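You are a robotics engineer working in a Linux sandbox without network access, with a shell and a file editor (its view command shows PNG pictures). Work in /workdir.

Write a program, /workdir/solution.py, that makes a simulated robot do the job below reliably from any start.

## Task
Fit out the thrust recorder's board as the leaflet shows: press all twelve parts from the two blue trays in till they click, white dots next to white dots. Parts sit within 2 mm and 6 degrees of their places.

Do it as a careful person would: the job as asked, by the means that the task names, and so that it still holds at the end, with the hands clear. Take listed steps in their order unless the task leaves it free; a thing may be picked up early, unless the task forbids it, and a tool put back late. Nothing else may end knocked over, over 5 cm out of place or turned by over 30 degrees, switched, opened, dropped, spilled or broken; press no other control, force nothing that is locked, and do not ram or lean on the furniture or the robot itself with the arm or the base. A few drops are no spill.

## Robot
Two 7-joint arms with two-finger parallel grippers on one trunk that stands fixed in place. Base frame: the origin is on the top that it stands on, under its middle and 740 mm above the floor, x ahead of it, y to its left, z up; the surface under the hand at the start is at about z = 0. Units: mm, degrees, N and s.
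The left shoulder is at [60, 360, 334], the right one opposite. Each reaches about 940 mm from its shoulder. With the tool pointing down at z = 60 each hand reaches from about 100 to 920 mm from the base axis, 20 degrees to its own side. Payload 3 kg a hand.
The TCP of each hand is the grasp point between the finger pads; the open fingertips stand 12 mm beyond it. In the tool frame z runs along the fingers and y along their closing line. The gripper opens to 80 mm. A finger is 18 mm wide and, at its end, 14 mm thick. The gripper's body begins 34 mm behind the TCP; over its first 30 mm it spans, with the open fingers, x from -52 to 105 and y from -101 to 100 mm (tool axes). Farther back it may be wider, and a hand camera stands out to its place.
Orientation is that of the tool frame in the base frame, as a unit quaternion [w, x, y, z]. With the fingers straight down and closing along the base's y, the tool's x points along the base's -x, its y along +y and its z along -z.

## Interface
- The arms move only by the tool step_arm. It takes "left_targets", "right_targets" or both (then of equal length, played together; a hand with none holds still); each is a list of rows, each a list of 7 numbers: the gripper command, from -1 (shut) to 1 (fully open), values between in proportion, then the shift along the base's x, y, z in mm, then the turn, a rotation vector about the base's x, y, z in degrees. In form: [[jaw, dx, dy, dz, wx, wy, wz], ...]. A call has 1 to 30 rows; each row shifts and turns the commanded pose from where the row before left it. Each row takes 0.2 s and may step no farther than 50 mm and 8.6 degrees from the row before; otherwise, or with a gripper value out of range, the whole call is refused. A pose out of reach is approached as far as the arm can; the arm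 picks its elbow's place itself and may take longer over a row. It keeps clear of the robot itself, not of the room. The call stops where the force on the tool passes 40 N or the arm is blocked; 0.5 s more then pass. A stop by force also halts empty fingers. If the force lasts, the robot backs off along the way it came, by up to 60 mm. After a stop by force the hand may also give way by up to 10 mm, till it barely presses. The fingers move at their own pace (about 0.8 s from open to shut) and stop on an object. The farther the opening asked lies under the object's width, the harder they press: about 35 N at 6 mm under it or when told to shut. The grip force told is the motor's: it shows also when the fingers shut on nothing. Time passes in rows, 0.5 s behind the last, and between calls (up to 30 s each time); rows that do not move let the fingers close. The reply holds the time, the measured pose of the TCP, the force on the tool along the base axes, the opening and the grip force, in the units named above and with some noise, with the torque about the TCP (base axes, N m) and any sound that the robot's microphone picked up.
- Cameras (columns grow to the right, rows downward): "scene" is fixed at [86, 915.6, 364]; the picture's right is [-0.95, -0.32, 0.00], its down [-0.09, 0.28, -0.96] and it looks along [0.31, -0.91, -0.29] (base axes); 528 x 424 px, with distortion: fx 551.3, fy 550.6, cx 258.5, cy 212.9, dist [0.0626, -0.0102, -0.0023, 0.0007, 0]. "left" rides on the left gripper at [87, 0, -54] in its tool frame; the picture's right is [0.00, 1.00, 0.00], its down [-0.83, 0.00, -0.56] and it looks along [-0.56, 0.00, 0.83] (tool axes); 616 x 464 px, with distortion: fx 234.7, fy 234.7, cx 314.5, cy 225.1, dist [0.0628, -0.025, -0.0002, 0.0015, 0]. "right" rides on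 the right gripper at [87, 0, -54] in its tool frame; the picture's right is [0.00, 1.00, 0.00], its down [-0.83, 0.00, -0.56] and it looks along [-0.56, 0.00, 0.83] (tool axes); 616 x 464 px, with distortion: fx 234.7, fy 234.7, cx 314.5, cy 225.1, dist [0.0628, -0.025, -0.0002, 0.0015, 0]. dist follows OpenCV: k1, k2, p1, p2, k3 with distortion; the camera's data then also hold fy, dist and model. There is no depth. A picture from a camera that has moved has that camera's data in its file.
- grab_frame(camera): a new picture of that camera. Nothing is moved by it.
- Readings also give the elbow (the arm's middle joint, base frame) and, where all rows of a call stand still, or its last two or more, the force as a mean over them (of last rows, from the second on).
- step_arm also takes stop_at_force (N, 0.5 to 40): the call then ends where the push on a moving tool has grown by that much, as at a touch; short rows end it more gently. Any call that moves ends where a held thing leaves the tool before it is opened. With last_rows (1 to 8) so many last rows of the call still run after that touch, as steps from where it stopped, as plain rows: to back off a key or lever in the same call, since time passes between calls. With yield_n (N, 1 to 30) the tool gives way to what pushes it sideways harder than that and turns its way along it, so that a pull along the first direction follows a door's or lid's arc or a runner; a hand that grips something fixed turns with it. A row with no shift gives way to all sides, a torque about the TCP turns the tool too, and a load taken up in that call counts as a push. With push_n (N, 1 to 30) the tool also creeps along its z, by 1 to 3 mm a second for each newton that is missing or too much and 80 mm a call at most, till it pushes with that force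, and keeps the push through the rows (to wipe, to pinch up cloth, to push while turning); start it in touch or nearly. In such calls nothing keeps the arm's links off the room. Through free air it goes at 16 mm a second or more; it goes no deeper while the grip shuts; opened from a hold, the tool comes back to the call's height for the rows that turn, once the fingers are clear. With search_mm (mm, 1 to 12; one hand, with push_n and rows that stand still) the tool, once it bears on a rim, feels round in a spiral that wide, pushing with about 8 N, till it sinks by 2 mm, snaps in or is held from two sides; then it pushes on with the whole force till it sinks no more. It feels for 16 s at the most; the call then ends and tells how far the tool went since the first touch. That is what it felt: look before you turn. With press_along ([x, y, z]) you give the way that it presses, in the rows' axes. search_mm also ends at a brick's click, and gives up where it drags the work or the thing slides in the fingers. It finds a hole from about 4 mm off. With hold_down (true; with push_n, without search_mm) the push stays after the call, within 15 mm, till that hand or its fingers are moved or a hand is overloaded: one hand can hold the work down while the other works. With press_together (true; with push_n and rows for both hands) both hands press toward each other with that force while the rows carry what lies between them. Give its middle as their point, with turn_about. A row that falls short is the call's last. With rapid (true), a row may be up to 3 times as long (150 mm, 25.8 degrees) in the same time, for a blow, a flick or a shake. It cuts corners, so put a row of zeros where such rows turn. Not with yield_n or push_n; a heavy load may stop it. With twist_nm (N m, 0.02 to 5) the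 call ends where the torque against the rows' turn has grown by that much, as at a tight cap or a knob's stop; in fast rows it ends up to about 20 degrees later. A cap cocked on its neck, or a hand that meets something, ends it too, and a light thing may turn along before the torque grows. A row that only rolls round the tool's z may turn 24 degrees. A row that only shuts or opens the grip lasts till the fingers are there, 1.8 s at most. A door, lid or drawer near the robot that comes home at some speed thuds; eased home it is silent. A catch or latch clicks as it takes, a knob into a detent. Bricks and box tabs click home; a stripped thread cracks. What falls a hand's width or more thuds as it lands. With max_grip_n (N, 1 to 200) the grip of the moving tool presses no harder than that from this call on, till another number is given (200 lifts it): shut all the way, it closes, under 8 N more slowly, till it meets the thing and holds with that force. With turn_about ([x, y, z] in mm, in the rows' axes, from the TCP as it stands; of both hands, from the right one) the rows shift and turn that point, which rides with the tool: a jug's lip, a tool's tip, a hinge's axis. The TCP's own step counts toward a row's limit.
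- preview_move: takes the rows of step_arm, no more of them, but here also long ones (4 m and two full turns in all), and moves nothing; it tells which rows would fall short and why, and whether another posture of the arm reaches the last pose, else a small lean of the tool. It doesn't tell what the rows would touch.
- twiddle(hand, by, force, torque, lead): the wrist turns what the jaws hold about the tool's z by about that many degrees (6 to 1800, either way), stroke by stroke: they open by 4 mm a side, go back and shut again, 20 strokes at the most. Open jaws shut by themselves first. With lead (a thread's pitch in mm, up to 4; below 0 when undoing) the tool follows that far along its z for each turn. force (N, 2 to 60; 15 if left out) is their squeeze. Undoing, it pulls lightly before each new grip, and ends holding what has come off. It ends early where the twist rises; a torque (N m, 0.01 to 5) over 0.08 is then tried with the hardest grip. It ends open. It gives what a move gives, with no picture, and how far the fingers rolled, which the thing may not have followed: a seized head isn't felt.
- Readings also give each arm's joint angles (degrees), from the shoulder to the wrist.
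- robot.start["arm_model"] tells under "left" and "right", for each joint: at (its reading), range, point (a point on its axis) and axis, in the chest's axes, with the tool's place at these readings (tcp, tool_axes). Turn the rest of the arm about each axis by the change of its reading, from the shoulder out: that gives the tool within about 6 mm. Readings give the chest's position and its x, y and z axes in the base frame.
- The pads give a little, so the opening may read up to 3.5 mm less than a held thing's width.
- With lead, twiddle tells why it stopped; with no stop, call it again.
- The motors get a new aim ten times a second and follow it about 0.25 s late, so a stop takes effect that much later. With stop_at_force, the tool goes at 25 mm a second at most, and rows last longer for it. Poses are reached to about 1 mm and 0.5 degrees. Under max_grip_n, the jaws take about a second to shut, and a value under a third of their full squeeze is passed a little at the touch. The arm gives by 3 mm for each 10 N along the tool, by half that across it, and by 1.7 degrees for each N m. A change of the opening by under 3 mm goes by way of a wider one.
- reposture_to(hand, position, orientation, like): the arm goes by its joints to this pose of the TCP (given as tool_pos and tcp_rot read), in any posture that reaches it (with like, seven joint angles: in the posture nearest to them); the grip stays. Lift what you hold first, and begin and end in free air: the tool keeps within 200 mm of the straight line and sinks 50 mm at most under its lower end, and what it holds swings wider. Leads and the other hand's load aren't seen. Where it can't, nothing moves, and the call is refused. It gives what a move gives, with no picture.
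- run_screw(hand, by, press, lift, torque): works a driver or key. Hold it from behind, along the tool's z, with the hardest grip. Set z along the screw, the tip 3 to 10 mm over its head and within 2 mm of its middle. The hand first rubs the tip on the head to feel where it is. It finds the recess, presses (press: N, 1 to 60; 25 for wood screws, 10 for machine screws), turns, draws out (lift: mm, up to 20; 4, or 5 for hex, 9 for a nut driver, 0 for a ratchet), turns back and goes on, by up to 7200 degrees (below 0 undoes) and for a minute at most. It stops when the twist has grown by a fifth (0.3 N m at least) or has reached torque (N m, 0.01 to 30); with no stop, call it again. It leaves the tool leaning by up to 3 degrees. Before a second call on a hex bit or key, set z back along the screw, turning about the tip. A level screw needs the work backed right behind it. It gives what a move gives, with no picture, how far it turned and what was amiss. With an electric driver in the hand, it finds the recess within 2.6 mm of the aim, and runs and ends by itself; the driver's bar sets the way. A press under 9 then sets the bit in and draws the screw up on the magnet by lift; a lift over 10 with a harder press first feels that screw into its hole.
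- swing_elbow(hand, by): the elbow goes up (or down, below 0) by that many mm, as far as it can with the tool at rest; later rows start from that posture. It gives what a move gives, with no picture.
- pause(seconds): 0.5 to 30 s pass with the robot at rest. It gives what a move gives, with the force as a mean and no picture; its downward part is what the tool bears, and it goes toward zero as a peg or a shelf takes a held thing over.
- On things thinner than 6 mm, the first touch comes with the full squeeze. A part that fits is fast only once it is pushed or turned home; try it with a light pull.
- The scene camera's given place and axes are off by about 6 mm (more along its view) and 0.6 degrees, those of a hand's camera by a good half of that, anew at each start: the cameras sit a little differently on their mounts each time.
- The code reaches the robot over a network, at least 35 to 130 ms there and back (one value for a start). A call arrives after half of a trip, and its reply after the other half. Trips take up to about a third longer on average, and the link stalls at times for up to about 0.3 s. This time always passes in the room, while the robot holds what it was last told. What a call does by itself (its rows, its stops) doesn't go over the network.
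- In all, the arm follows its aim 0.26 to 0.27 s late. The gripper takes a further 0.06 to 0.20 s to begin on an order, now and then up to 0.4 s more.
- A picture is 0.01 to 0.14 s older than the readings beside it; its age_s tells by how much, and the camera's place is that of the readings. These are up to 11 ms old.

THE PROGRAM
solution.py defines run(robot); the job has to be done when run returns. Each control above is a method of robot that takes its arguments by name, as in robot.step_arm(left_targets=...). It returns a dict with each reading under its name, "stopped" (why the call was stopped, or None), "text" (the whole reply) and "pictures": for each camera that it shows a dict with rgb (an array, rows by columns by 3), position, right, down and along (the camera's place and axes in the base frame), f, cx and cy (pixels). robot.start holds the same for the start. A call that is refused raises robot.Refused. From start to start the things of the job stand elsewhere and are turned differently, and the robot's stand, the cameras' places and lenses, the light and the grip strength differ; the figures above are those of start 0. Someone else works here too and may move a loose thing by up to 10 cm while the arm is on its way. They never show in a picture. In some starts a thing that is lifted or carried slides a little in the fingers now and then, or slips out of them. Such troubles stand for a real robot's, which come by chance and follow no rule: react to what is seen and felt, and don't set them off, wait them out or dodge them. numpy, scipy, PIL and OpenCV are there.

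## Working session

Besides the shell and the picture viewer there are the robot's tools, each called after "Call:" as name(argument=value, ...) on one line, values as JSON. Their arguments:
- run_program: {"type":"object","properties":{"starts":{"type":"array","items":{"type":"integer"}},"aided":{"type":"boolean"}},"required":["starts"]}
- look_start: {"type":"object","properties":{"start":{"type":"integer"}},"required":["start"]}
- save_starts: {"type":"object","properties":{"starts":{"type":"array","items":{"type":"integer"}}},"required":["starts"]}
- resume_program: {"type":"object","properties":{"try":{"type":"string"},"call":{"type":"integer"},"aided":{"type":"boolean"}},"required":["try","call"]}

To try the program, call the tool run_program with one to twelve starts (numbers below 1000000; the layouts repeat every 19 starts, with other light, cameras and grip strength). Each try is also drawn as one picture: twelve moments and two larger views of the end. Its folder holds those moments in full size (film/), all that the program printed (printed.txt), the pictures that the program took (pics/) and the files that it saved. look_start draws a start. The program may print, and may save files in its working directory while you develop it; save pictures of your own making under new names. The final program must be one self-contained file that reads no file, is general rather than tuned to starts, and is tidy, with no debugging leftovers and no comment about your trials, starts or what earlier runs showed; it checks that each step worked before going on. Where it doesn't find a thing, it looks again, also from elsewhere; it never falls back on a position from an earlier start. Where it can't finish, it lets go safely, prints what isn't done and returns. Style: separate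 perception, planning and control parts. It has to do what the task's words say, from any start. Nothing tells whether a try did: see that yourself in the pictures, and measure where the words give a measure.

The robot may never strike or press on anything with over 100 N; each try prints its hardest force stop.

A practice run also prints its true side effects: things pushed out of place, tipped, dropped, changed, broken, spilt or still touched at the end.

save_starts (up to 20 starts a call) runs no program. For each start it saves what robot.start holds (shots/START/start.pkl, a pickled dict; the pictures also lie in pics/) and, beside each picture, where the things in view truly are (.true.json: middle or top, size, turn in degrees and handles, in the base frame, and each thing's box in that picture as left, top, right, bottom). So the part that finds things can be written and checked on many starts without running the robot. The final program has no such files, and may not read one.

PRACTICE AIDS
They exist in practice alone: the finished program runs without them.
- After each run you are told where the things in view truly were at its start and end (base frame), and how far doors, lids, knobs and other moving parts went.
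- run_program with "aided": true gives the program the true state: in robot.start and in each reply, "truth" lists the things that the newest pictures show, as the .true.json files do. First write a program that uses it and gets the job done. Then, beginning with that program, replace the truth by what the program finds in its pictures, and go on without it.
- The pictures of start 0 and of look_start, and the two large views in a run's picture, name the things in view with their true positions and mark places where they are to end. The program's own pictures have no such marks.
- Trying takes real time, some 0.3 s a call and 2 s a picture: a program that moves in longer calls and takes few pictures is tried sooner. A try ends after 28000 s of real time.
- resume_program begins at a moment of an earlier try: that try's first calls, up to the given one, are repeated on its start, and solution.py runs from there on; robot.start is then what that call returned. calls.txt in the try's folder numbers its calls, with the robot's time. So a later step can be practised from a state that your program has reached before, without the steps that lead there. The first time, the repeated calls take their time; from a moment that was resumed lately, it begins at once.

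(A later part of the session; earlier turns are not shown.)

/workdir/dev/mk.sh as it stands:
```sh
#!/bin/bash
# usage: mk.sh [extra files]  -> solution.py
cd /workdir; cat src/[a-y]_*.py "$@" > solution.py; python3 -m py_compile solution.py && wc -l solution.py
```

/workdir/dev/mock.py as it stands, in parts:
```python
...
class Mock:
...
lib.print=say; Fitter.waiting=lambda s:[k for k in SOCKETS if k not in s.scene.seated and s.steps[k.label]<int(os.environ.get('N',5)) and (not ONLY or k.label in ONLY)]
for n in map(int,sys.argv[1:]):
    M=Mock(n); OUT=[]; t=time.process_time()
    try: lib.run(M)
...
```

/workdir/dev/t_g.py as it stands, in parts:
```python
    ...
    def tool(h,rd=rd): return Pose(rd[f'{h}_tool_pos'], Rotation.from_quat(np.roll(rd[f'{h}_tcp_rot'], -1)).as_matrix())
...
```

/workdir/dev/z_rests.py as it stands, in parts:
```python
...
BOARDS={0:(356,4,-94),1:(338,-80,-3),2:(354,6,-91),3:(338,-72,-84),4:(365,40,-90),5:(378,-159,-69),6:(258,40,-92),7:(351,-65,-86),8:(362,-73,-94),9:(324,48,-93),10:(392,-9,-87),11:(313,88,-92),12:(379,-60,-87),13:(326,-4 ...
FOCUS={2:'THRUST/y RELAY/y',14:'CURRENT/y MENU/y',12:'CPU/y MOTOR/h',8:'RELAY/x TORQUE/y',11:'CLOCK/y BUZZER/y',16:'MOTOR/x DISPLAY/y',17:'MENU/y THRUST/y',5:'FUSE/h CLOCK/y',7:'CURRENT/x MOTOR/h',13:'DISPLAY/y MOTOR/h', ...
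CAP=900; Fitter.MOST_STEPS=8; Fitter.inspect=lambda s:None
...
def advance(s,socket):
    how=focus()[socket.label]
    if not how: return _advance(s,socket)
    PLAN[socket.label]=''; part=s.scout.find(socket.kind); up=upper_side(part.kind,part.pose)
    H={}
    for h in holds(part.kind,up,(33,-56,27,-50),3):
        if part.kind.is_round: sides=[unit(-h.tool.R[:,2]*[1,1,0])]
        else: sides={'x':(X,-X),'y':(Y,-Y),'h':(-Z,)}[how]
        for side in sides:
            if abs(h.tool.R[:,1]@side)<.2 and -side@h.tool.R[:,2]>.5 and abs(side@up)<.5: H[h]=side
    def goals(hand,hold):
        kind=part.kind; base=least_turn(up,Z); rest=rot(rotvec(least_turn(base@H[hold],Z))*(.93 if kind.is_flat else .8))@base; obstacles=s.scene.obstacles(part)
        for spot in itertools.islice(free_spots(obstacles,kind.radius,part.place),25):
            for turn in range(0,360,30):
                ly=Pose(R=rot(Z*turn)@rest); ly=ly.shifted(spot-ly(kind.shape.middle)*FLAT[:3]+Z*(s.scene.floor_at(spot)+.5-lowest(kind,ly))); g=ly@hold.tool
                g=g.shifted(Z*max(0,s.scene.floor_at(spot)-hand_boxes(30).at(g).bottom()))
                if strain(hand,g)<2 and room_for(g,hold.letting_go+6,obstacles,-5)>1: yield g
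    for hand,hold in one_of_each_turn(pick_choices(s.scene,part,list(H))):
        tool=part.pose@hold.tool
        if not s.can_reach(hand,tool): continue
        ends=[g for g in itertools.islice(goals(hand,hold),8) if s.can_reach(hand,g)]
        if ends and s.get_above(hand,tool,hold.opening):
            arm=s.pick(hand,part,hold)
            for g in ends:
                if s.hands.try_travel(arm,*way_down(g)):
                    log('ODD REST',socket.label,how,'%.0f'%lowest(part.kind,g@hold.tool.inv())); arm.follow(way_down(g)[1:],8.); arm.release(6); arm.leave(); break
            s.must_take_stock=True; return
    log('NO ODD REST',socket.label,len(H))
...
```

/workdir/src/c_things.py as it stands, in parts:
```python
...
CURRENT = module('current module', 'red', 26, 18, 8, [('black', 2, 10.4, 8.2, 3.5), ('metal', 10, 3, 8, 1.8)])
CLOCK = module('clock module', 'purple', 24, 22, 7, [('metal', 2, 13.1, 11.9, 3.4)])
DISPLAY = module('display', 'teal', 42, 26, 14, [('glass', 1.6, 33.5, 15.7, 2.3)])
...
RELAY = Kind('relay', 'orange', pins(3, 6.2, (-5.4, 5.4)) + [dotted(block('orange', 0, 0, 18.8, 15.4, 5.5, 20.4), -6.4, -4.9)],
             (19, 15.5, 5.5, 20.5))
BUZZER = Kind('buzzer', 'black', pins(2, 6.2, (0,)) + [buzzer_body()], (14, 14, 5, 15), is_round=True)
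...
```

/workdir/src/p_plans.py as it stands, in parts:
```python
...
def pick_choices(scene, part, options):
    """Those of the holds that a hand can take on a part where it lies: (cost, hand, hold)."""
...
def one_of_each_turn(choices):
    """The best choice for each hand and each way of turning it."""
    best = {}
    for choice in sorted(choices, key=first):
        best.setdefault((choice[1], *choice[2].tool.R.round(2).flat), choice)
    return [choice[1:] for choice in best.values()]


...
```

```bash
cd /workdir/dev; export OMP_NUM_THREADS=1; python3 - <<'EOF'
s=open('mock.py').read()
s=s.replace('''for n in map(int,sys.argv[1:]):
    M=Mock(n);''','''lib.G=lib.__dict__; lib.log=say; exec(open('z_rests.py').read(),lib.__dict__); lib._advance=lambda s,k:s.scene.seated.append(k)
for n in map(int,sys.argv[1:]):
    lib.PLAN=dict(w.split('/') for w in lib.FOCUS[n].split())
    M=Mock(n);''')
open('mock_r.py','w').write(s)
EOF
timeout 500 python3 mock_r.py 2 14 12 8 11 16 17 5 7 13 15 10 2>&1 | cut -c1-250
```

```text
2 t185 cpu3 step80 swing40 pv57 pvno0 no0 look34 wall99 awk2.0 | NO ODD REST THRUST 54 | ODD REST RELAY y 0 | all twelve parts are in
14 t183 cpu3 step79 swing38 pv56 pvno0 no0 look34 wall99 awk4.7 | NO ODD REST CURRENT 54 | ODD REST MENU y 0 | all twelve parts are in
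12 t183 cpu3 step81 swing38 pv58 pvno0 no0 look34 wall99 awk7.8 | NO ODD REST CPU 54 | ODD REST MOTOR h 0 | all twelve parts are in
8 t179 cpu3 step79 swing39 pv56 pvno0 no0 look34 wall99 awk3.1 | ODD REST RELAY x 5 | NO ODD REST TORQUE 54 | all twelve parts are in
11 t191 cpu3 step81 swing42 pv58 pvno0 no0 look34 wall99 awk3.9 | NO ODD REST CLOCK 54 | ODD REST BUZZER y 0 | all twelve parts are in
16 t139 cpu2 step57 swing32 pv45 pvno0 no0 look26 wall99 awk4.1 | NO ODD REST MOTOR 54 | NO ODD REST DISPLAY 54 | all twelve parts are in
17 t195 cpu3 step83 swing44 pv60 pvno0 no0 look34 wall99 awk4.0 | ODD REST MENU y 0 | NO ODD REST THRUST 54 | all twelve parts are in
5 t131 cpu2 step56 swing27 pv44 pvno0 no0 look26 wall99 awk5.3 | NO ODD REST FUSE 27 | NO ODD REST CLOCK 54 | all twelve parts are in
7 t135 cpu2 step57 swing29 pv45 pvno0 no0 look26 wall99 awk4.1 | NO ODD REST CURRENT 54 | NO ODD REST MOTOR 81 | all twelve parts are in
13 t137 cpu2 step57 swing31 pv45 pvno0 no0 look26 wall99 awk1.6 | NO ODD REST DISPLAY 54 | NO ODD REST MOTOR 81 | all twelve parts are in
15 t142 cpu3 step57 swing32 pv45 pvno0 no0 look26 wall99 awk6.2 | NO ODD REST BUZZER 1944 | NO ODD REST CPU 54 | all twelve parts are in
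10 t184 cpu3 step81 swing43 pv58 pvno0 no0 look34 wall99 awk4.1 | NO ODD REST CLOCK 54 | ODD REST RELAY y 0 | all twelve parts are in
```

```bash
cd /workdir/dev; export OMP_NUM_THREADS=1; python3 - <<'EOF'
s=open('z_rests.py').read()
s=s.replace('(33,-56,27,-50)','(33,-56,27,-50,-45,22)').replace('.93 if','.95 if')
s=s.replace("for hand,hold in one_of_each_turn(pick_choices(s.scene,part,list(H))):","for hand,hold in sorted(one_of_each_turn(pick_choices(s.scene,part,list(H))),key=lambda c:-abs(np.degrees(np.arcsin(-c[1].tool.R[:,0]@up))+11)):")
s=s.replace("FOCUS={2:'THRUST/y RELAY/y',14:'CURRENT/y MENU/y',12:'CPU/y MOTOR/h',8:'RELAY/x TORQUE/y',11:'CLOCK/y BUZZER/y',16:'MOTOR/x DISPLAY/y',17:'MENU/y THRUST/y',5:'FUSE/h CLOCK/y',7:'CURRENT/x MOTOR/h',13:'DISPLAY/y MOTOR/h',15:'BUZZER/y CPU/y',10:'CLOCK/x RELAY/y'}",
"FOCUS={2:'THRUST/y RELAY/y CURRENT/y',14:'CURRENT/y MENU/y CLOCK/y',12:'CPU/y MOTOR/h THRUST/y',8:'RELAY/x TORQUE/y CPU/y',11:'CLOCK/y BUZZER/y CURRENT/y',16:'MOTOR/x DISPLAY/y CPU/y',17:'MENU/y THRUST/y DISPLAY/y',5:'FUSE/h DISPLAY/y THRUST/y',7:'CURRENT/x MOTOR/h THRUST/y',13:'DISPLAY/y MOTOR/h CURRENT/y',15:'CURRENT/y CPU/y CLOCK/y',10:'CLOCK/x RELAY/y THRUST/y'}")
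s=s.replace('CAP=900','CAP=1100')
open('z_rests.py','w').write(s)
EOF
timeout 500 python3 mock_r.py 2 14 12 8 11 16 17 5 7 13 15 10 2>&1 | sed 's/ t[0-9].*awk[0-9.]*//; s/ODD REST //g; s/| all.*//'; cd ..; dev/mk.sh dev/z_log.py dev/z_rests.py
```

```text
2 | THRUST y 25 | RELAY y 1 | NO CURRENT 72 
14 | CURRENT y 30 | MENU y 0 | NO CLOCK 72 
12 | NO CPU 72 | MOTOR h 0 | NO THRUST 72 
8 | RELAY x 5 | NO TORQUE 72 | CPU y 26 
11 | NO CLOCK 72 | BUZZER y 0 | CURRENT y 26 
16 | NO MOTOR 72 | NO DISPLAY 72 | CPU y 30 
17 | MENU y 0 | THRUST y 29 | DISPLAY y 22 
5 | NO FUSE 36 | DISPLAY y 22 | THRUST y 29 
7 | NO CURRENT 72 | NO MOTOR 108 | NO THRUST 72 
13 | NO DISPLAY 72 | NO MOTOR 108 | CURRENT y 29 
15 | CURRENT y 33 | CPU y 26 | NO CLOCK 72 
10 | CLOCK x 27 | RELAY y 0 | NO THRUST 72 
2989 solution.py
```

Call:
run_program(starts=[211,223,221,217,220,225,226,214,222,224,219], aided=true)

```text
start 211: the program ran to its end; ended at 667 s after 579 calls; force stops 0; side effects: none; picture: runs/030_start211/film.png
truly, at the start (base frame, mm): recorder carrier board middle [354.0, 6.0, 18.0], turned -91.0 degrees; blue processor module middle [161.0, 285.0, 6.0], turned 35.0 degrees; green amplifier module middle [416.0, 196.0, 9.0], turned 74.0 degrees; green amplifier module middle [308.0, -190.0, 9.0], turned 138.0 degrees; red current module middle [240.0, -232.0, 6.0], turned 94.0 degrees; purple clock module middle [305.0, 403.0, 6.0], turned 153.0 degrees; teal display module middle [527.0, 278.0, 6.0], turned -166.0 degrees; orange relay middle [418.0, -348.0, 14.0], turned -87.0 degrees; black buzzer middle [456.0, 8.0, 8.0], turned -149.0 degrees; yellow fuse middle [365.0, -180.0, 6.0], turned 140.0 degrees; green terminal plug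 middle [219.0, -121.0, 6.0], turned -125.0 degrees; green terminal plug middle [226.0, -54.0, 6.0], turned -45.0 degrees; silver menu knob middle [475.0, -127.0, 8.0], turned -105.0 degrees; thrust recorder leaflet middle [615.0, -10.0, 133.0], turned -90.0 degrees; blue parts tray middle [361.0, -268.0, 7.0], turned -90.0 degrees; blue module tray middle [365.0, 245.0, 7.0], turned -90.0 degrees
truly, at the end (base frame, mm): recorder carrier board middle [354.0, 6.0, 18.0], turned -91.0 degrees; blue processor module middle [161.0, 285.0, 6.0], turned 35.0 degrees; green amplifier module middle [416.0, 196.0, 9.0], turned 74.0 degrees; green amplifier module middle [399.0, 74.0, 25.0], turned -90.0 degrees; red current module middle [398.0, -19.0, 26.0], turned -90.0 degrees; purple clock module middle [305.0, 403.0, 6.0], turned 153.0 degrees; teal display module middle [527.0, 278.0, 6.0], turned -166.0 degrees; orange relay middle [354.0, -23.0, 30.0], turned -90.0 degrees; black buzzer middle [456.0, 8.0, 8.0], turned -149.0 degrees; yellow fuse middle [365.0, -180.0, 6.0], turned 140.0 degrees; green terminal plug middle [219.0, -121.0, 6.0], turned -125.0 degrees; green terminal plug middle [226.0, -54.0, 6.0], turned -45.0 degrees; silver menu knob middle [475.0, -127.0, 8.0], turned -105.0 degrees
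RELAY: the relay does not show its dot to the left hand
RELAY: the relay does not show its dot to the left hand
all twelve parts are in

start 223: the program ran to its end; ended at 1102 s after 975 calls; force stops 0; side effects: none; picture: runs/030_start223/film.png
truly, at the start (base frame, mm): recorder carrier board middle [365.0, 90.0, 18.0], turned -90.0 degrees; blue processor module middle [207.0, 152.0, 6.0], turned -99.0 degrees; green amplifier module middle [373.0, 344.0, 9.0], turned 22.0 degrees; green amplifier module middle [504.0, -206.0, 5.0], turned 8.0 degrees; red current module middle [368.0, -128.0, 10.0], turned -92.0 degrees; purple clock module middle [201.0, 102.0, 6.0], turned -2.0 degrees; teal display module middle [429.0, 369.0, 10.0], turned 6.0 degrees; orange relay middle [179.0, 2.0, 10.0], turned -33.0 degrees; black buzzer middle [198.0, 374.0, 8.0], turned 177.0 degrees; yellow fuse middle [472.0, 53.0, 9.0], turned -3.0 degrees; green terminal plug middle [471.0, 129.0, 6.0], turned -28.0 degrees; green terminal plug middle [471.0, 177.0, 6.0], turned 65.0 degrees; silver menu knob middle [221.0, -15.0, 8.0], turned -135.0 degrees; thrust recorder leaflet middle [606.0, 78.0, 133.0], turned -90.0 degrees; blue module tray middle [365.0, 345.0, 7.0], turned -90.0 degrees; blue parts tray middle [365.0, -165.0, 7.0], turned -90.0 degrees
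truly, at the end (base frame, mm): recorder carrier board middle [365.0, 90.0, 18.0], turned -90.0 degrees; blue processor module middle [207.0, 152.0, 6.0], turned -99.0 degrees; green amplifier module middle [373.0, 344.0, 9.0], turned 22.0 degrees; green amplifier module middle [504.0, -206.0, 5.0], turned 8.0 degrees; red current module middle [409.0, 66.0, 26.0], turned -90.0 degrees; purple clock module middle [201.0, 102.0, 6.0], turned -2.0 degrees; teal display module middle [429.0, 369.0, 10.0], turned 6.0 degrees; orange relay middle [179.0, 2.0, 10.0], turned -33.0 degrees; black buzzer middle [198.0, 374.0, 8.0], turned 177.0 degrees; yellow fuse middle [472.0, 53.0, 9.0], turned -3.0 degrees; green terminal plug middle [471.0, 129.0, 6.0], turned -28.0 degrees; green terminal plug middle [471.0, 177.0, 6.0], turned 65.0 degrees; silver menu knob middle [249.0, 63.0, 9.0], turned 112.0 degrees
MENU: the right hand did not get a proper hold of the knob
MENU: the knob does not go in as it is held
MENU: the knob does not go in as it is held
MENU: the knob does not go in as it is held
MENU: the knob does not go in as it is held

start 221: the program ran to its end; ended at 624 s after 537 calls; force stops 0; side effects: none; picture: runs/030_start221/film.png
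truly, at the start (base frame, mm): recorder carrier board middle [379.0, -60.0, 18.0], turned -87.0 degrees; blue processor module middle [340.0, 277.0, 10.0], turned 41.0 degrees; green amplifier module middle [254.0, -50.0, 5.0], turned 2.0 degrees; green amplifier module middle [390.0, -381.0, 9.0], turned -17.0 degrees; red current module middle [571.0, -309.0, 6.0], turned 3.0 degrees; purple clock module middle [165.0, 105.0, 6.0], turned -167.0 degrees; teal display module middle [156.0, 231.0, 6.0], turned -88.0 degrees; orange relay middle [408.0, -224.0, 14.0], turned -169.0 degrees; black buzzer middle [487.0, 4.0, 8.0], turned -170.0 degrees; yellow fuse middle [243.0, -396.0, 9.0], turned -174.0 degrees; green terminal plug middle [404.0, -293.0, 10.0], turned 31.0 degrees; green terminal plug middle [282.0, 216.0, 10.0], turned -32.0 degrees; silver menu knob middle [137.0, -212.0, 8.0], turned -4.0 degrees; thrust recorder leaflet middle [615.0, -60.0, 133.0], turned -90.0 degrees; blue parts tray middle [365.0, -315.0, 7.0], turned -90.0 degrees; yellow duster middle [341.0, -644.0, 17.0]
truly, at the end (base frame, mm): recorder carrier board middle [379.0, -60.0, 18.0], turned -87.0 degrees; blue processor module middle [376.0, 6.0, 26.0], turned -88.0 degrees; green amplifier module middle [420.0, 10.0, 25.0], turned -87.0 degrees; green amplifier module middle [202.0, -55.0, 5.0], turned 33.0 degrees; red current module middle [571.0, -309.0, 6.0], turned 3.0 degrees; purple clock module middle [165.0, 105.0, 6.0], turned -167.0 degrees; teal display module middle [156.0, 231.0, 6.0], turned -88.0 degrees; orange relay middle [408.0, -224.0, 14.0], turned -169.0 degrees; black buzzer middle [487.0, 4.0, 8.0], turned -170.0 degrees; green terminal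 plug middle [383.0, -134.0, 30.0], turned -87.0 degrees; green terminal plug middle [251.0, 37.0, 10.0], turned 29.0 degrees; silver menu knob middle [137.0, -212.0, 8.0], turned -4.0 degrees
all twelve parts are in

start 217: the program ran to its end; ended at 732 s after 593 calls; force stops 0; side effects: none; picture: runs/030_start217/film.png
truly, at the start (base frame, mm): recorder carrier board middle [362.0, -73.0, 18.0], turned -94.0 degrees; blue processor module middle [186.0, 6.0, 6.0], turned -170.0 degrees; green amplifier module middle [380.0, 281.0, 9.0], turned -108.0 degrees; green amplifier module middle [280.0, -238.0, 9.0], turned -177.0 degrees; red current module middle [452.0, -415.0, 6.0], turned 56.0 degrees; purple clock module middle [199.0, -143.0, 6.0], turned -53.0 degrees; teal display module middle [107.0, 161.0, 6.0], turned -23.0 degrees; orange relay middle [398.0, -274.0, 14.0], turned 116.0 degrees; black buzzer middle [245.0, 112.0, 12.0], turned 43.0 degrees; yellow fuse middle [220.0, -227.0, 6.0], turned -80.0 degrees; green terminal plug middle [180.0, -241.0, 6.0], turned 67.0 degrees; green terminal plug middle [176.0, -58.0, 6.0], turned -143.0 degrees; silver menu knob middle [488.0, -365.0, 8.0], turned 175.0 degrees; thrust recorder leaflet middle [563.0, -96.0, 133.0], turned -92.0 degrees; blue parts tray middle [315.0, -315.0, 7.0], turned -90.0 degrees; yellow duster middle [291.0, -644.0, 17.0]
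truly, at the end (base frame, mm): recorder carrier board middle [303.0, -69.0, 18.0], turned -94.0 degrees; blue processor module middle [307.0, -4.0, 27.0], turned -94.0 degrees; green amplifier module middle [380.0, 281.0, 9.0], turned -108.0 degrees; green amplifier module middle [349.0, -50.0, 25.0], turned -94.0 degrees; red current module middle [452.0, -415.0, 6.0], turned 56.0 degrees; purple clock module middle [199.0, -143.0, 6.0], turned -53.0 degrees; teal display module middle [107.0, 161.0, 6.0], turned -23.0 degrees; orange relay middle [302.0, -99.0, 30.0], turned -94.0 degrees; black buzzer middle [245.0, 112.0, 12.0], turned 43.0 degrees; yellow fuse middle [220.0, -227.0, 6.0], turned -80.0 degrees; green terminal plug middle [180.0, -241.0, 6.0], turned 67.0 degrees; green terminal plug middle [176.0, -58.0, 6.0], turned -143.0 degrees; silver menu knob middle [488.0, -365.0, 8.0], turned 175.0 degrees
all twelve parts are in

start 220: the program ran to its end; ended at 525 s after 436 calls; force stops 0; side effects: none; picture: runs/030_start220/film.png
truly, at the start (base frame, mm): recorder carrier board middle [313.0, 88.0, 18.0], turned -92.0 degrees; blue processor module middle [325.0, 411.0, 10.0], turned -158.0 degrees; green amplifier module middle [243.0, 422.0, 9.0], turned 65.0 degrees; green amplifier module middle [59.0, -192.0, 5.0], turned 70.0 degrees; red current module middle [387.0, -150.0, 10.0], turned 100.0 degrees; purple clock module middle [424.0, 27.0, 6.0], turned 169.0 degrees; teal display module middle [158.0, 220.0, 6.0], turned 66.0 degrees; orange relay middle [161.0, -2.0, 10.0], turned -154.0 degrees; yellow fuse middle [308.0, -83.0, 6.0], turned 160.0 degrees; green terminal plug middle [462.0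, -172.0, 6.0], turned -114.0 degrees; green terminal plug middle [287.0, 350.0, 10.0], turned -63.0 degrees; silver menu knob middle [368.0, -108.0, 12.0], turned 82.0 degrees; thrust recorder leaflet middle [562.0, 87.0, 133.0], turned -89.0 degrees; blue parts tray middle [315.0, -165.0, 7.0], turned -90.0 degrees; blue module tray middle [315.0, 345.0, 7.0], turned -90.0 degrees
truly, at the end (base frame, mm): recorder carrier board middle [313.0, 88.0, 18.0], turned -92.0 degrees; blue processor module middle [325.0, 411.0, 10.0], turned -158.0 degrees; green amplifier module middle [243.0, 422.0, 9.0], turned 65.0 degrees; green amplifier module middle [59.0, -192.0, 5.0], turned 70.0 degrees; red current module middle [356.0, 63.0, 26.0], turned -92.0 degrees; purple clock module middle [313.0, 102.0, 26.0], turned -92.0 degrees; teal display module middle [158.0, 220.0, 6.0], turned 66.0 degrees; orange relay middle [161.0, -2.0, 10.0], turned -154.0 degrees; black buzzer middle [269.0, 95.0, 27.0], turned -94.0 degrees; yellow fuse middle [308.0, -83.0, 6.0], turned 160.0 degrees; green terminal plug middle [462.0, -172.0, 6.0], turned -114.0 degrees; green terminal plug middle [287.0, 350.0, 10.0], turned -63.0 degrees; silver menu knob middle [368.0, -108.0, 12.0], turned 82.0 degrees
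all twelve parts are in

start 225: the program ran to its end; ended at 745 s after 600 calls; force stops 0; side effects: none; picture: runs/030_start225/film.png
truly, at the start (base frame, mm): recorder carrier board middle [306.0, 101.0, 18.0], turned -87.0 degrees; blue processor module middle [254.0, 330.0, 10.0], turned -45.0 degrees; green amplifier module middle [143.0, 195.0, 5.0], turned -95.0 degrees; green amplifier module middle [219.0, -250.0, 9.0], turned -139.0 degrees; red current module middle [223.0, -84.0, 10.0], turned -3.0 degrees; purple clock module middle [392.0, 433.0, 10.0], turned -46.0 degrees; teal display module middle [258.0, 263.0, 10.0], turned 156.0 degrees; orange relay middle [271.0, -46.0, 10.0], turned 6.0 degrees; black buzzer middle [413.0, 177.0, 8.0], turned 115.0 degrees; yellow fuse middle [185.0, 33.0, 9.0], turned -97.0 degrees; green terminal plug middle [406.0, 33.0, 6.0], turned 124.0 degrees; green terminal plug middle [357.0, 289.0, 10.0], turned -61.0 degrees; silver menu knob middle [375.0, -143.0, 12.0], turned 23.0 degrees; thrust recorder leaflet middle [567.0, 77.0, 133.0], turned -89.0 degrees; blue module tray middle [315.0, 345.0, 7.0], turned -90.0 degrees; blue parts tray middle [310.0, -167.0, 7.0], turned -92.0 degrees
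truly, at the end (base frame, mm): recorder carrier board middle [306.0, 101.0, 18.0], turned -87.0 degrees; blue processor module middle [302.0, 167.0, 26.0], turned -87.0 degrees; green amplifier module middle [143.0, 195.0, 5.0], turned -95.0 degrees; green amplifier module middle [219.0, -250.0, 9.0], turned -139.0 degrees; red current module middle [223.0, -84.0, 10.0], turned -3.0 degrees; purple clock module middle [392.0, 433.0, 10.0], turned -46.0 degrees; teal display module middle [259.0, 159.0, 26.0], turned -87.0 degrees; orange relay middle [271.0, -46.0, 10.0], turned 6.0 degrees; black buzzer middle [413.0, 177.0, 8.0], turned 115.0 degrees; yellow fuse middle [185.0, 33.0, 9.0], turned -97.0 degrees; green terminal plug middle [310.0, 28.0, 30.0], turned -86.0 degrees; green terminal plug middle [350.0, 376.0, 10.0], turned -60.0 degrees; silver menu knob middle [376.0, -143.0, 12.0], turned 23.0 degrees
all twelve parts are in

start 226: the program ran to its end; ended at 1008 s after 854 calls; force stops 0; side effects: none; picture: runs/030_start226/film.png
truly, at the start (base frame, mm): recorder carrier board middle [292.0, -79.0, 18.0], turned -159.0 degrees; blue processor module middle [305.0, 287.0, 10.0], turned -21.0 degrees; green amplifier module middle [378.0, 119.0, 9.0], turned 142.0 degrees; green amplifier module middle [287.0, -230.0, 9.0], turned 167.0 degrees; red current module middle [225.0, -392.0, 10.0], turned -142.0 degrees; purple clock module middle [306.0, 246.0, 10.0], turned -176.0 degrees; teal display module middle [184.0, 85.0, 6.0], turned 66.0 degrees; orange relay middle [404.0, -459.0, 10.0], turned -151.0 degrees; black buzzer middle [263.0, 181.0, 12.0], turned 11.0 degrees; yellow fuse middle [442.0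, -211.0, 9.0], turned -24.0 degrees; green terminal plug middle [324.0, -441.0, 6.0], turned 94.0 degrees; green terminal plug middle [426.0, 72.0, 6.0], turned 28.0 degrees; silver menu knob middle [237.0, -223.0, 12.0], turned -92.0 degrees; thrust recorder leaflet middle [565.0, -60.0, 133.0], turned -90.0 degrees; blue module tray middle [309.0, 200.0, 7.0], turned -87.0 degrees; yellow duster middle [291.0, -644.0, 17.0]
truly, at the end (base frame, mm): recorder carrier board middle [292.0, -79.0, 18.0], turned -159.0 degrees; blue processor module middle [305.0, 287.0, 10.0], turned -21.0 degrees; green amplifier module middle [378.0, 119.0, 9.0], turned 142.0 degrees; green amplifier module middle [287.0, -230.0, 9.0], turned 167.0 degrees; red current module middle [225.0, -392.0, 10.0], turned -142.0 degrees; purple clock module middle [306.0, 246.0, 10.0], turned -176.0 degrees; teal display module middle [184.0, 85.0, 6.0], turned 66.0 degrees; orange relay middle [404.0, -459.0, 10.0], turned -151.0 degrees; black buzzer middle [263.0, 181.0, 12.0], turned 11.0 degrees; yellow fuse middle [442.0, -211.0, 9.0], turned -24.0 degrees; green terminal plug middle [324.0, -441.0, 6.0], turned 94.0 degrees; green terminal plug middle [426.0, 72.0, 6.0], turned 28.0 degrees; silver menu knob middle [233.0, 17.0, 9.0], turned -100.0 degrees
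MENU: the knob slipped out of the right hand
MENU: the knob does not go in as it is held
MENU: the knob could not be lined up with its socket
MENU: the knob does not go in as it is held
MENU: the right hand did not get a proper hold of the knob
MENU: the knob does not go in as it is held
MENU: the right hand did not get a proper hold of the knob
MENU: the knob does not go in as it is held
giving up on MENU
not done: MENU, THRUST, DISPLAY

start 214: the program ran to its end; ended at 565 s after 476 calls; force stops 0; side effects: none; picture: runs/030_start214/film.png
truly, at the start (base frame, mm): recorder carrier board middle [378.0, -159.0, 18.0], turned -69.0 degrees; blue processor module middle [120.0, 144.0, 6.0], turned -59.0 degrees; green amplifier module middle [319.0, 100.0, 9.0], turned -105.0 degrees; green amplifier module middle [175.0, -250.0, 5.0], turned -15.0 degrees; red current module middle [178.0, -341.0, 6.0], turned -148.0 degrees; purple clock module middle [322.0, 5.0, 10.0], turned -124.0 degrees; teal display module middle [161.0, 18.0, 6.0], turned -15.0 degrees; orange relay middle [212.0, -195.0, 10.0], turned 6.0 degrees; black buzzer middle [426.0, 60.0, 12.0], turned -66.0 degrees; yellow fuse middle [397.0, -405.0, 6.0], turned 136.0 degrees; green terminal plug middle [207.0, -82.0, 6.0], turned 66.0 degrees; green terminal plug middle [416.0, 25.0, 10.0], turned -48.0 degrees; silver menu knob middle [418.0, -354.0, 12.0], turned -91.0 degrees; thrust recorder leaflet middle [602.0, -140.0, 133.0], turned -89.0 degrees; blue parts tray middle [360.0, -432.0, 7.0], turned -89.0 degrees; yellow duster middle [341.0, -744.0, 17.0]
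truly, at the end (base frame, mm): recorder carrier board middle [378.0, -159.0, 18.0], turned -69.0 degrees; blue processor module middle [120.0, 144.0, 6.0], turned -59.0 degrees; green amplifier module middle [319.0, 100.0, 9.0], turned -105.0 degrees; green amplifier module middle [395.0, -80.0, 25.0], turned -69.0 degrees; red current module middle [178.0, -341.0, 6.0], turned -148.0 degrees; purple clock module middle [322.0, 5.0, 10.0], turned -124.0 degrees; teal display module middle [315.0, -119.0, 26.0], turned -69.0 degrees; orange relay middle [212.0, -195.0, 10.0], turned 6.0 degrees; black buzzer middle [426.0, 60.0, 12.0], turned -66.0 degrees; yellow fuse middle [444.0, -209.0, 28.0], turned -69.0 degrees; green terminal plug middle [207.0, -82.0, 6.0], turned 66.0 degrees; green terminal plug middle [416.0, 25.0, 10.0], turned -48.0 degrees; silver menu knob middle [418.0, -354.0, 12.0], turned -91.0 degrees
all twelve parts are in

start 222: the program ran to its end; ended at 1073 s after 882 calls; force stops 0; side effects: none; picture: runs/030_start222/film.png
truly, at the start (base frame, mm): recorder carrier board middle [326.0, -45.0, 18.0], turned -89.0 degrees; blue processor module middle [338.0, 108.0, 10.0], turned -147.0 degrees; green amplifier module middle [189.0, -50.0, 5.0], turned -96.0 degrees; green amplifier module middle [328.0, -192.0, 5.0], turned 1.0 degrees; red current module middle [387.0, -283.0, 10.0], turned 39.0 degrees; teal display module middle [279.0, 112.0, 10.0], turned 90.0 degrees; orange relay middle [297.0, -324.0, 14.0], turned 8.0 degrees; black buzzer middle [236.0, 112.0, 12.0], turned 99.0 degrees; yellow fuse middle [447.0, -176.0, 9.0], turned 0.0 degrees; green terminal plug middle [263.0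, 220.0, 10.0], turned 67.0 degrees; silver menu knob middle [392.0, -399.0, 12.0], turned 103.0 degrees; thrust recorder leaflet middle [565.0, -60.0, 133.0], turned -90.0 degrees; blue parts tray middle [326.0, -319.0, 7.0], turned -88.0 degrees; yellow duster middle [291.0, -644.0, 17.0]; blue module tray middle [315.0, 195.0, 7.0], turned -90.0 degrees
truly, at the end (base frame, mm): recorder carrier board middle [326.0, -45.0, 18.0], turned -89.0 degrees; blue processor module middle [338.0, 108.0, 10.0], turned -147.0 degrees; green amplifier module middle [214.0, 1.0, 5.0], turned -95.0 degrees; green amplifier module middle [328.0, -192.0, 5.0], turned 1.0 degrees; red current module middle [370.0, -69.0, 26.0], turned -89.0 degrees; purple clock module middle [237.0, 351.0, 6.0], turned -58.0 degrees; teal display module middle [281.0, 15.0, 26.0], turned -89.0 degrees; orange relay middle [297.0, -324.0, 14.0], turned 8.0 degrees; black buzzer middle [236.0, 112.0, 12.0], turned 99.0 degrees; yellow fuse middle [447.0, -176.0, 9.0], turned 0.0 degrees; green terminal plug middle [327.0, -119.0, 30.0], turned -90.0 degrees; green terminal plug middle [309.0, 166.0, 14.0], turned 0.0 degrees; silver menu knob middle [392.0, -399.0, 12.0], turned 103.0 degrees
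MOTOR: the terminal plug is not seen where it was
CURRENT: the current module slipped out of the left hand
all twelve parts are in

start 224: the program ran to its end; ended at 809 s after 682 calls; force stops 0; side effects: none; picture: runs/030_start224/film.png
truly, at the start (base frame, mm): recorder carrier board middle [362.0, 103.0, 18.0], turned -6.0 degrees; blue processor module middle [300.0, 439.0, 10.0], turned 50.0 degrees; green amplifier module middle [520.0, 413.0, 5.0], turned -9.0 degrees; green amplifier module middle [388.0, -133.0, 9.0], turned 176.0 degrees; red current module middle [381.0, -51.0, 10.0], turned -76.0 degrees; purple clock module middle [310.0, 242.0, 6.0], turned -75.0 degrees; teal display module middle [464.0, 233.0, 6.0], turned 21.0 degrees; orange relay middle [501.0, -144.0, 10.0], turned 97.0 degrees; black buzzer middle [248.0, 483.0, 8.0], turned 41.0 degrees; yellow fuse middle [278.0, -60.0, 6.0], turned -57.0 degrees; green terminal plug middle [351.0, -193.0, 10.0], turned 37.0 degrees; green terminal plug middle [222.0, 245.0, 6.0], turned 141.0 degrees; silver menu knob middle [315.0, -262.0, 8.0], turned 140.0 degrees; thrust recorder leaflet middle [615.0, 140.0, 133.0], turned -90.0 degrees; blue parts tray middle [365.0, -115.0, 7.0], turned -90.0 degrees; yellow duster middle [341.0, -444.0, 17.0]
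truly, at the end (base frame, mm): recorder carrier board middle [362.0, 103.0, 18.0], turned -6.0 degrees; blue processor module middle [295.0, 110.0, 26.0], turned -5.0 degrees; green amplifier module middle [520.0, 413.0, 5.0], turned -9.0 degrees; green amplifier module middle [388.0, -133.0, 9.0], turned 176.0 degrees; red current module middle [390.0, 144.0, 26.0], turned -6.0 degrees; purple clock module middle [348.0, 104.0, 26.0], turned -6.0 degrees; teal display module middle [464.0, 233.0, 6.0], turned 21.0 degrees; orange relay middle [501.0, -144.0, 10.0], turned 97.0 degrees; black buzzer middle [248.0, 483.0, 8.0], turned 41.0 degrees; yellow fuse middle [278.0, -60.0, 6.0], turned -57.0 degrees; green terminal plug middle [351.0, -193.0, 10.0], turned 37.0 degrees; green terminal plug middle [222.0, 245.0, 6.0], turned 141.0 degrees; silver menu knob middle [315.0, -262.0, 8.0], turned 140.0 degrees
CPU: the processor does not show its dot to the left hand
all twelve parts are in

start 219: the program ran to its end; ended at 613 s after 529 calls; force stops 0; side effects: none; picture: runs/030_start219/film.png
truly, at the start (base frame, mm): recorder carrier board middle [392.0, -9.0, 18.0], turned -87.0 degrees; blue processor module middle [210.0, 84.0, 6.0], turned 123.0 degrees; green amplifier module middle [256.0, 26.0, 5.0], turned -88.0 degrees; green amplifier module middle [387.0, -353.0, 9.0], turned 147.0 degrees; red current module middle [358.0, -215.0, 10.0], turned 84.0 degrees; purple clock module middle [395.0, 249.0, 10.0], turned -103.0 degrees; teal display module middle [516.0, 289.0, 6.0], turned -28.0 degrees; orange relay middle [289.0, -264.0, 14.0], turned -20.0 degrees; black buzzer middle [293.0, 339.0, 12.0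], turned 67.0 degrees; yellow fuse middle [216.0, -193.0, 9.0], turned 10.0 degrees; green terminal plug middle [234.0, -229.0, 6.0], turned -146.0 degrees; green terminal plug middle [275.0, 239.0, 10.0], turned 96.0 degrees; silver menu knob middle [325.0, -172.0, 12.0], turned -168.0 degrees; thrust recorder leaflet middle [615.0, 26.0, 133.0], turned -92.0 degrees; blue parts tray middle [365.0, -265.0, 7.0], turned -90.0 degrees; yellow duster middle [341.0, -594.0, 17.0]
truly, at the end (base frame, mm): recorder carrier board middle [392.0, -9.0, 18.0], turned -87.0 degrees; blue processor module middle [210.0, 84.0, 6.0], turned 123.0 degrees; green amplifier module middle [256.0, 26.0, 5.0], turned -88.0 degrees; green amplifier module middle [432.0, 62.0, 25.0], turned -87.0 degrees; red current module middle [358.0, -215.0, 10.0], turned 84.0 degrees; purple clock module middle [391.0, 5.0, 26.0], turned -87.0 degrees; teal display module middle [516.0, 289.0, 6.0], turned -28.0 degrees; orange relay middle [393.0, -39.0, 30.0], turned -87.0 degrees; black buzzer middle [293.0, 339.0, 12.0], turned 67.0 degrees; yellow fuse middle [216.0, -193.0, 9.0], turned 10.0 degrees; green terminal plug middle [234.0, -229.0, 6.0], turned -146.0 degrees; green terminal plug middle [275.0, 240.0, 10.0], turned 96.0 degrees; silver menu knob middle [325.0, -172.0, 12.0], turned -168.0 degrees
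all twelve parts are in
```

```bash
cd /workdir; ls; ls runs | tail -20; wc -l src/*; cp -r src src030; cat dev/lg.sh; cat dev/z_rests.py
```

```text
__pycache__
dev
pics
runs
shots
solution.py
src
src015
src017
src019
src020
src021
src023
src024
src026
start0
029_start198
029_start200
029_start201
029_start202
029_start203
029_start204
029_start205
029_start206
029_start207
030_start211
030_start214
030_start217
030_start219
030_start220
030_start221
030_start222
030_start223
030_start224
030_start225
030_start226
    92 src/a_head.py
    86 src/b_shape.py
   174 src/c_things.py
   233 src/d_view.py
   161 src/e_board.py
   251 src/f_parts.py
   138 src/g_survey.py
    77 src/l_links.py
   384 src/m_room.py
    83 src/n_sight.py
   125 src/o_holds.py
   198 src/p_plans.py
   321 src/r_arm.py
   210 src/s_scout.py
   315 src/t_job.py
  2848 total
#!/bin/bash
cd /workdir; cut -c1-${2:-200} $(ls -d runs/*_start$1 | tail -1)/log.txt | sed 's/  */ /g; s/\[ /[/g'


# ---- odd rests experiment ----
BOARDS={0:(356,4,-94),1:(338,-80,-3),2:(354,6,-91),3:(338,-72,-84),4:(365,40,-90),5:(378,-159,-69),6:(258,40,-92),7:(351,-65,-86),8:(362,-73,-94),9:(324,48,-93),10:(392,-9,-87),11:(313,88,-92),12:(379,-60,-87),13:(326,-45,-89),14:(365,90,-90),15:(362,103,-6),16:(306,101,-87),17:(292,-79,-159),18:(394,240,-106)}
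FOCUS={2:'THRUST/y RELAY/y CURRENT/y',14:'CURRENT/y MENU/y CLOCK/y',12:'CPU/y MOTOR/h THRUST/y',8:'RELAY/x TORQUE/y CPU/y',11:'CLOCK/y BUZZER/y CURRENT/y',16:'MOTOR/x DISPLAY/y CPU/y',17:'MENU/y THRUST/y DISPLAY/y',5:'FUSE/h DISPLAY/y THRUST/y',7:'CURRENT/x MOTOR/h THRUST/y',13:'DISPLAY/y MOTOR/h CURRENT/y',15:'CURRENT/y CPU/y CLOCK/y',10:'CLOCK/x RELAY/y THRUST/y'}
CAP=1100; Fitter.MOST_STEPS=8; Fitter.inspect=lambda s:None
def focus():
    if 'PLAN' not in G:
        b=[t for t in SPY.start['truth'] if 'carrier' in t['name']][0]; n=min(BOARDS,key=lambda k:norm(np.r_[b['centre'][:2],b['yaw']]-BOARDS[k]))
        G['PLAN']=dict(w.split('/') for w in FOCUS[n].split()); log('layout',n,PLAN)
    return PLAN
Fitter.waiting=lambda s:[k for l in focus() for k in SOCKETS if k.label==l and k not in s.scene.seated]
_advance=Fitter.advance
def advance(s,socket):
    how=focus()[socket.label]
    if not how: return _advance(s,socket)
    PLAN[socket.label]=''; part=s.scout.find(socket.kind); up=upper_side(part.kind,part.pose)
    H={}
    for h in holds(part.kind,up,(33,-56,27,-50,-45,22),3):
        if part.kind.is_round: sides=[unit(-h.tool.R[:,2]*[1,1,0])]
        else: sides={'x':(X,-X),'y':(Y,-Y),'h':(-Z,)}[how]
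        for side in sides:
            if abs(h.tool.R[:,1]@side)<.2 and -side@h.tool.R[:,2]>.5 and abs(side@up)<.5: H[h]=side
    def goals(hand,hold):
        kind=part.kind; base=least_turn(up,Z); rest=rot(rotvec(least_turn(base@H[hold],Z))*(.95 if kind.is_flat else .8))@base; obstacles=s.scene.obstacles(part)
        for spot in itertools.islice(free_spots(obstacles,kind.radius,part.place),25):
            for turn in range(0,360,30):
                ly=Pose(R=rot(Z*turn)@rest); ly=ly.shifted(spot-ly(kind.shape.middle)*FLAT[:3]+Z*(s.scene.floor_at(spot)+.5-lowest(kind,ly))); g=ly@hold.tool
                g=g.shifted(Z*max(0,s.scene.floor_at(spot)-hand_boxes(30).at(g).bottom()))
                if strain(hand,g)<2 and room_for(g,hold.letting_go+6,obstacles,-5)>1: yield g
    for hand,hold in sorted(one_of_each_turn(pick_choices(s.scene,part,list(H))),key=lambda c:-abs(np.degrees(np.arcsin(-c[1].tool.R[:,0]@up))+11)):
        tool=part.pose@hold.tool
        if not s.can_reach(hand,tool): continue
        ends=[g for g in itertools.islice(goals(hand,hold),8) if s.can_reach(hand,g)]
        if ends and s.get_above(hand,tool,hold.opening):
            arm=s.pick(hand,part,hold)
            for g in ends:
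                if s.hands.try_travel(arm,*way_down(g)):
                    log('ODD REST',socket.label,how,'%.0f'%lowest(part.kind,g@hold.tool.inv())); arm.follow(way_down(g)[1:],8.); arm.release(6); arm.leave(); break
            s.must_take_stock=True; return
    log('NO ODD REST',socket.label,len(H))
Fitter.advance=advance
```

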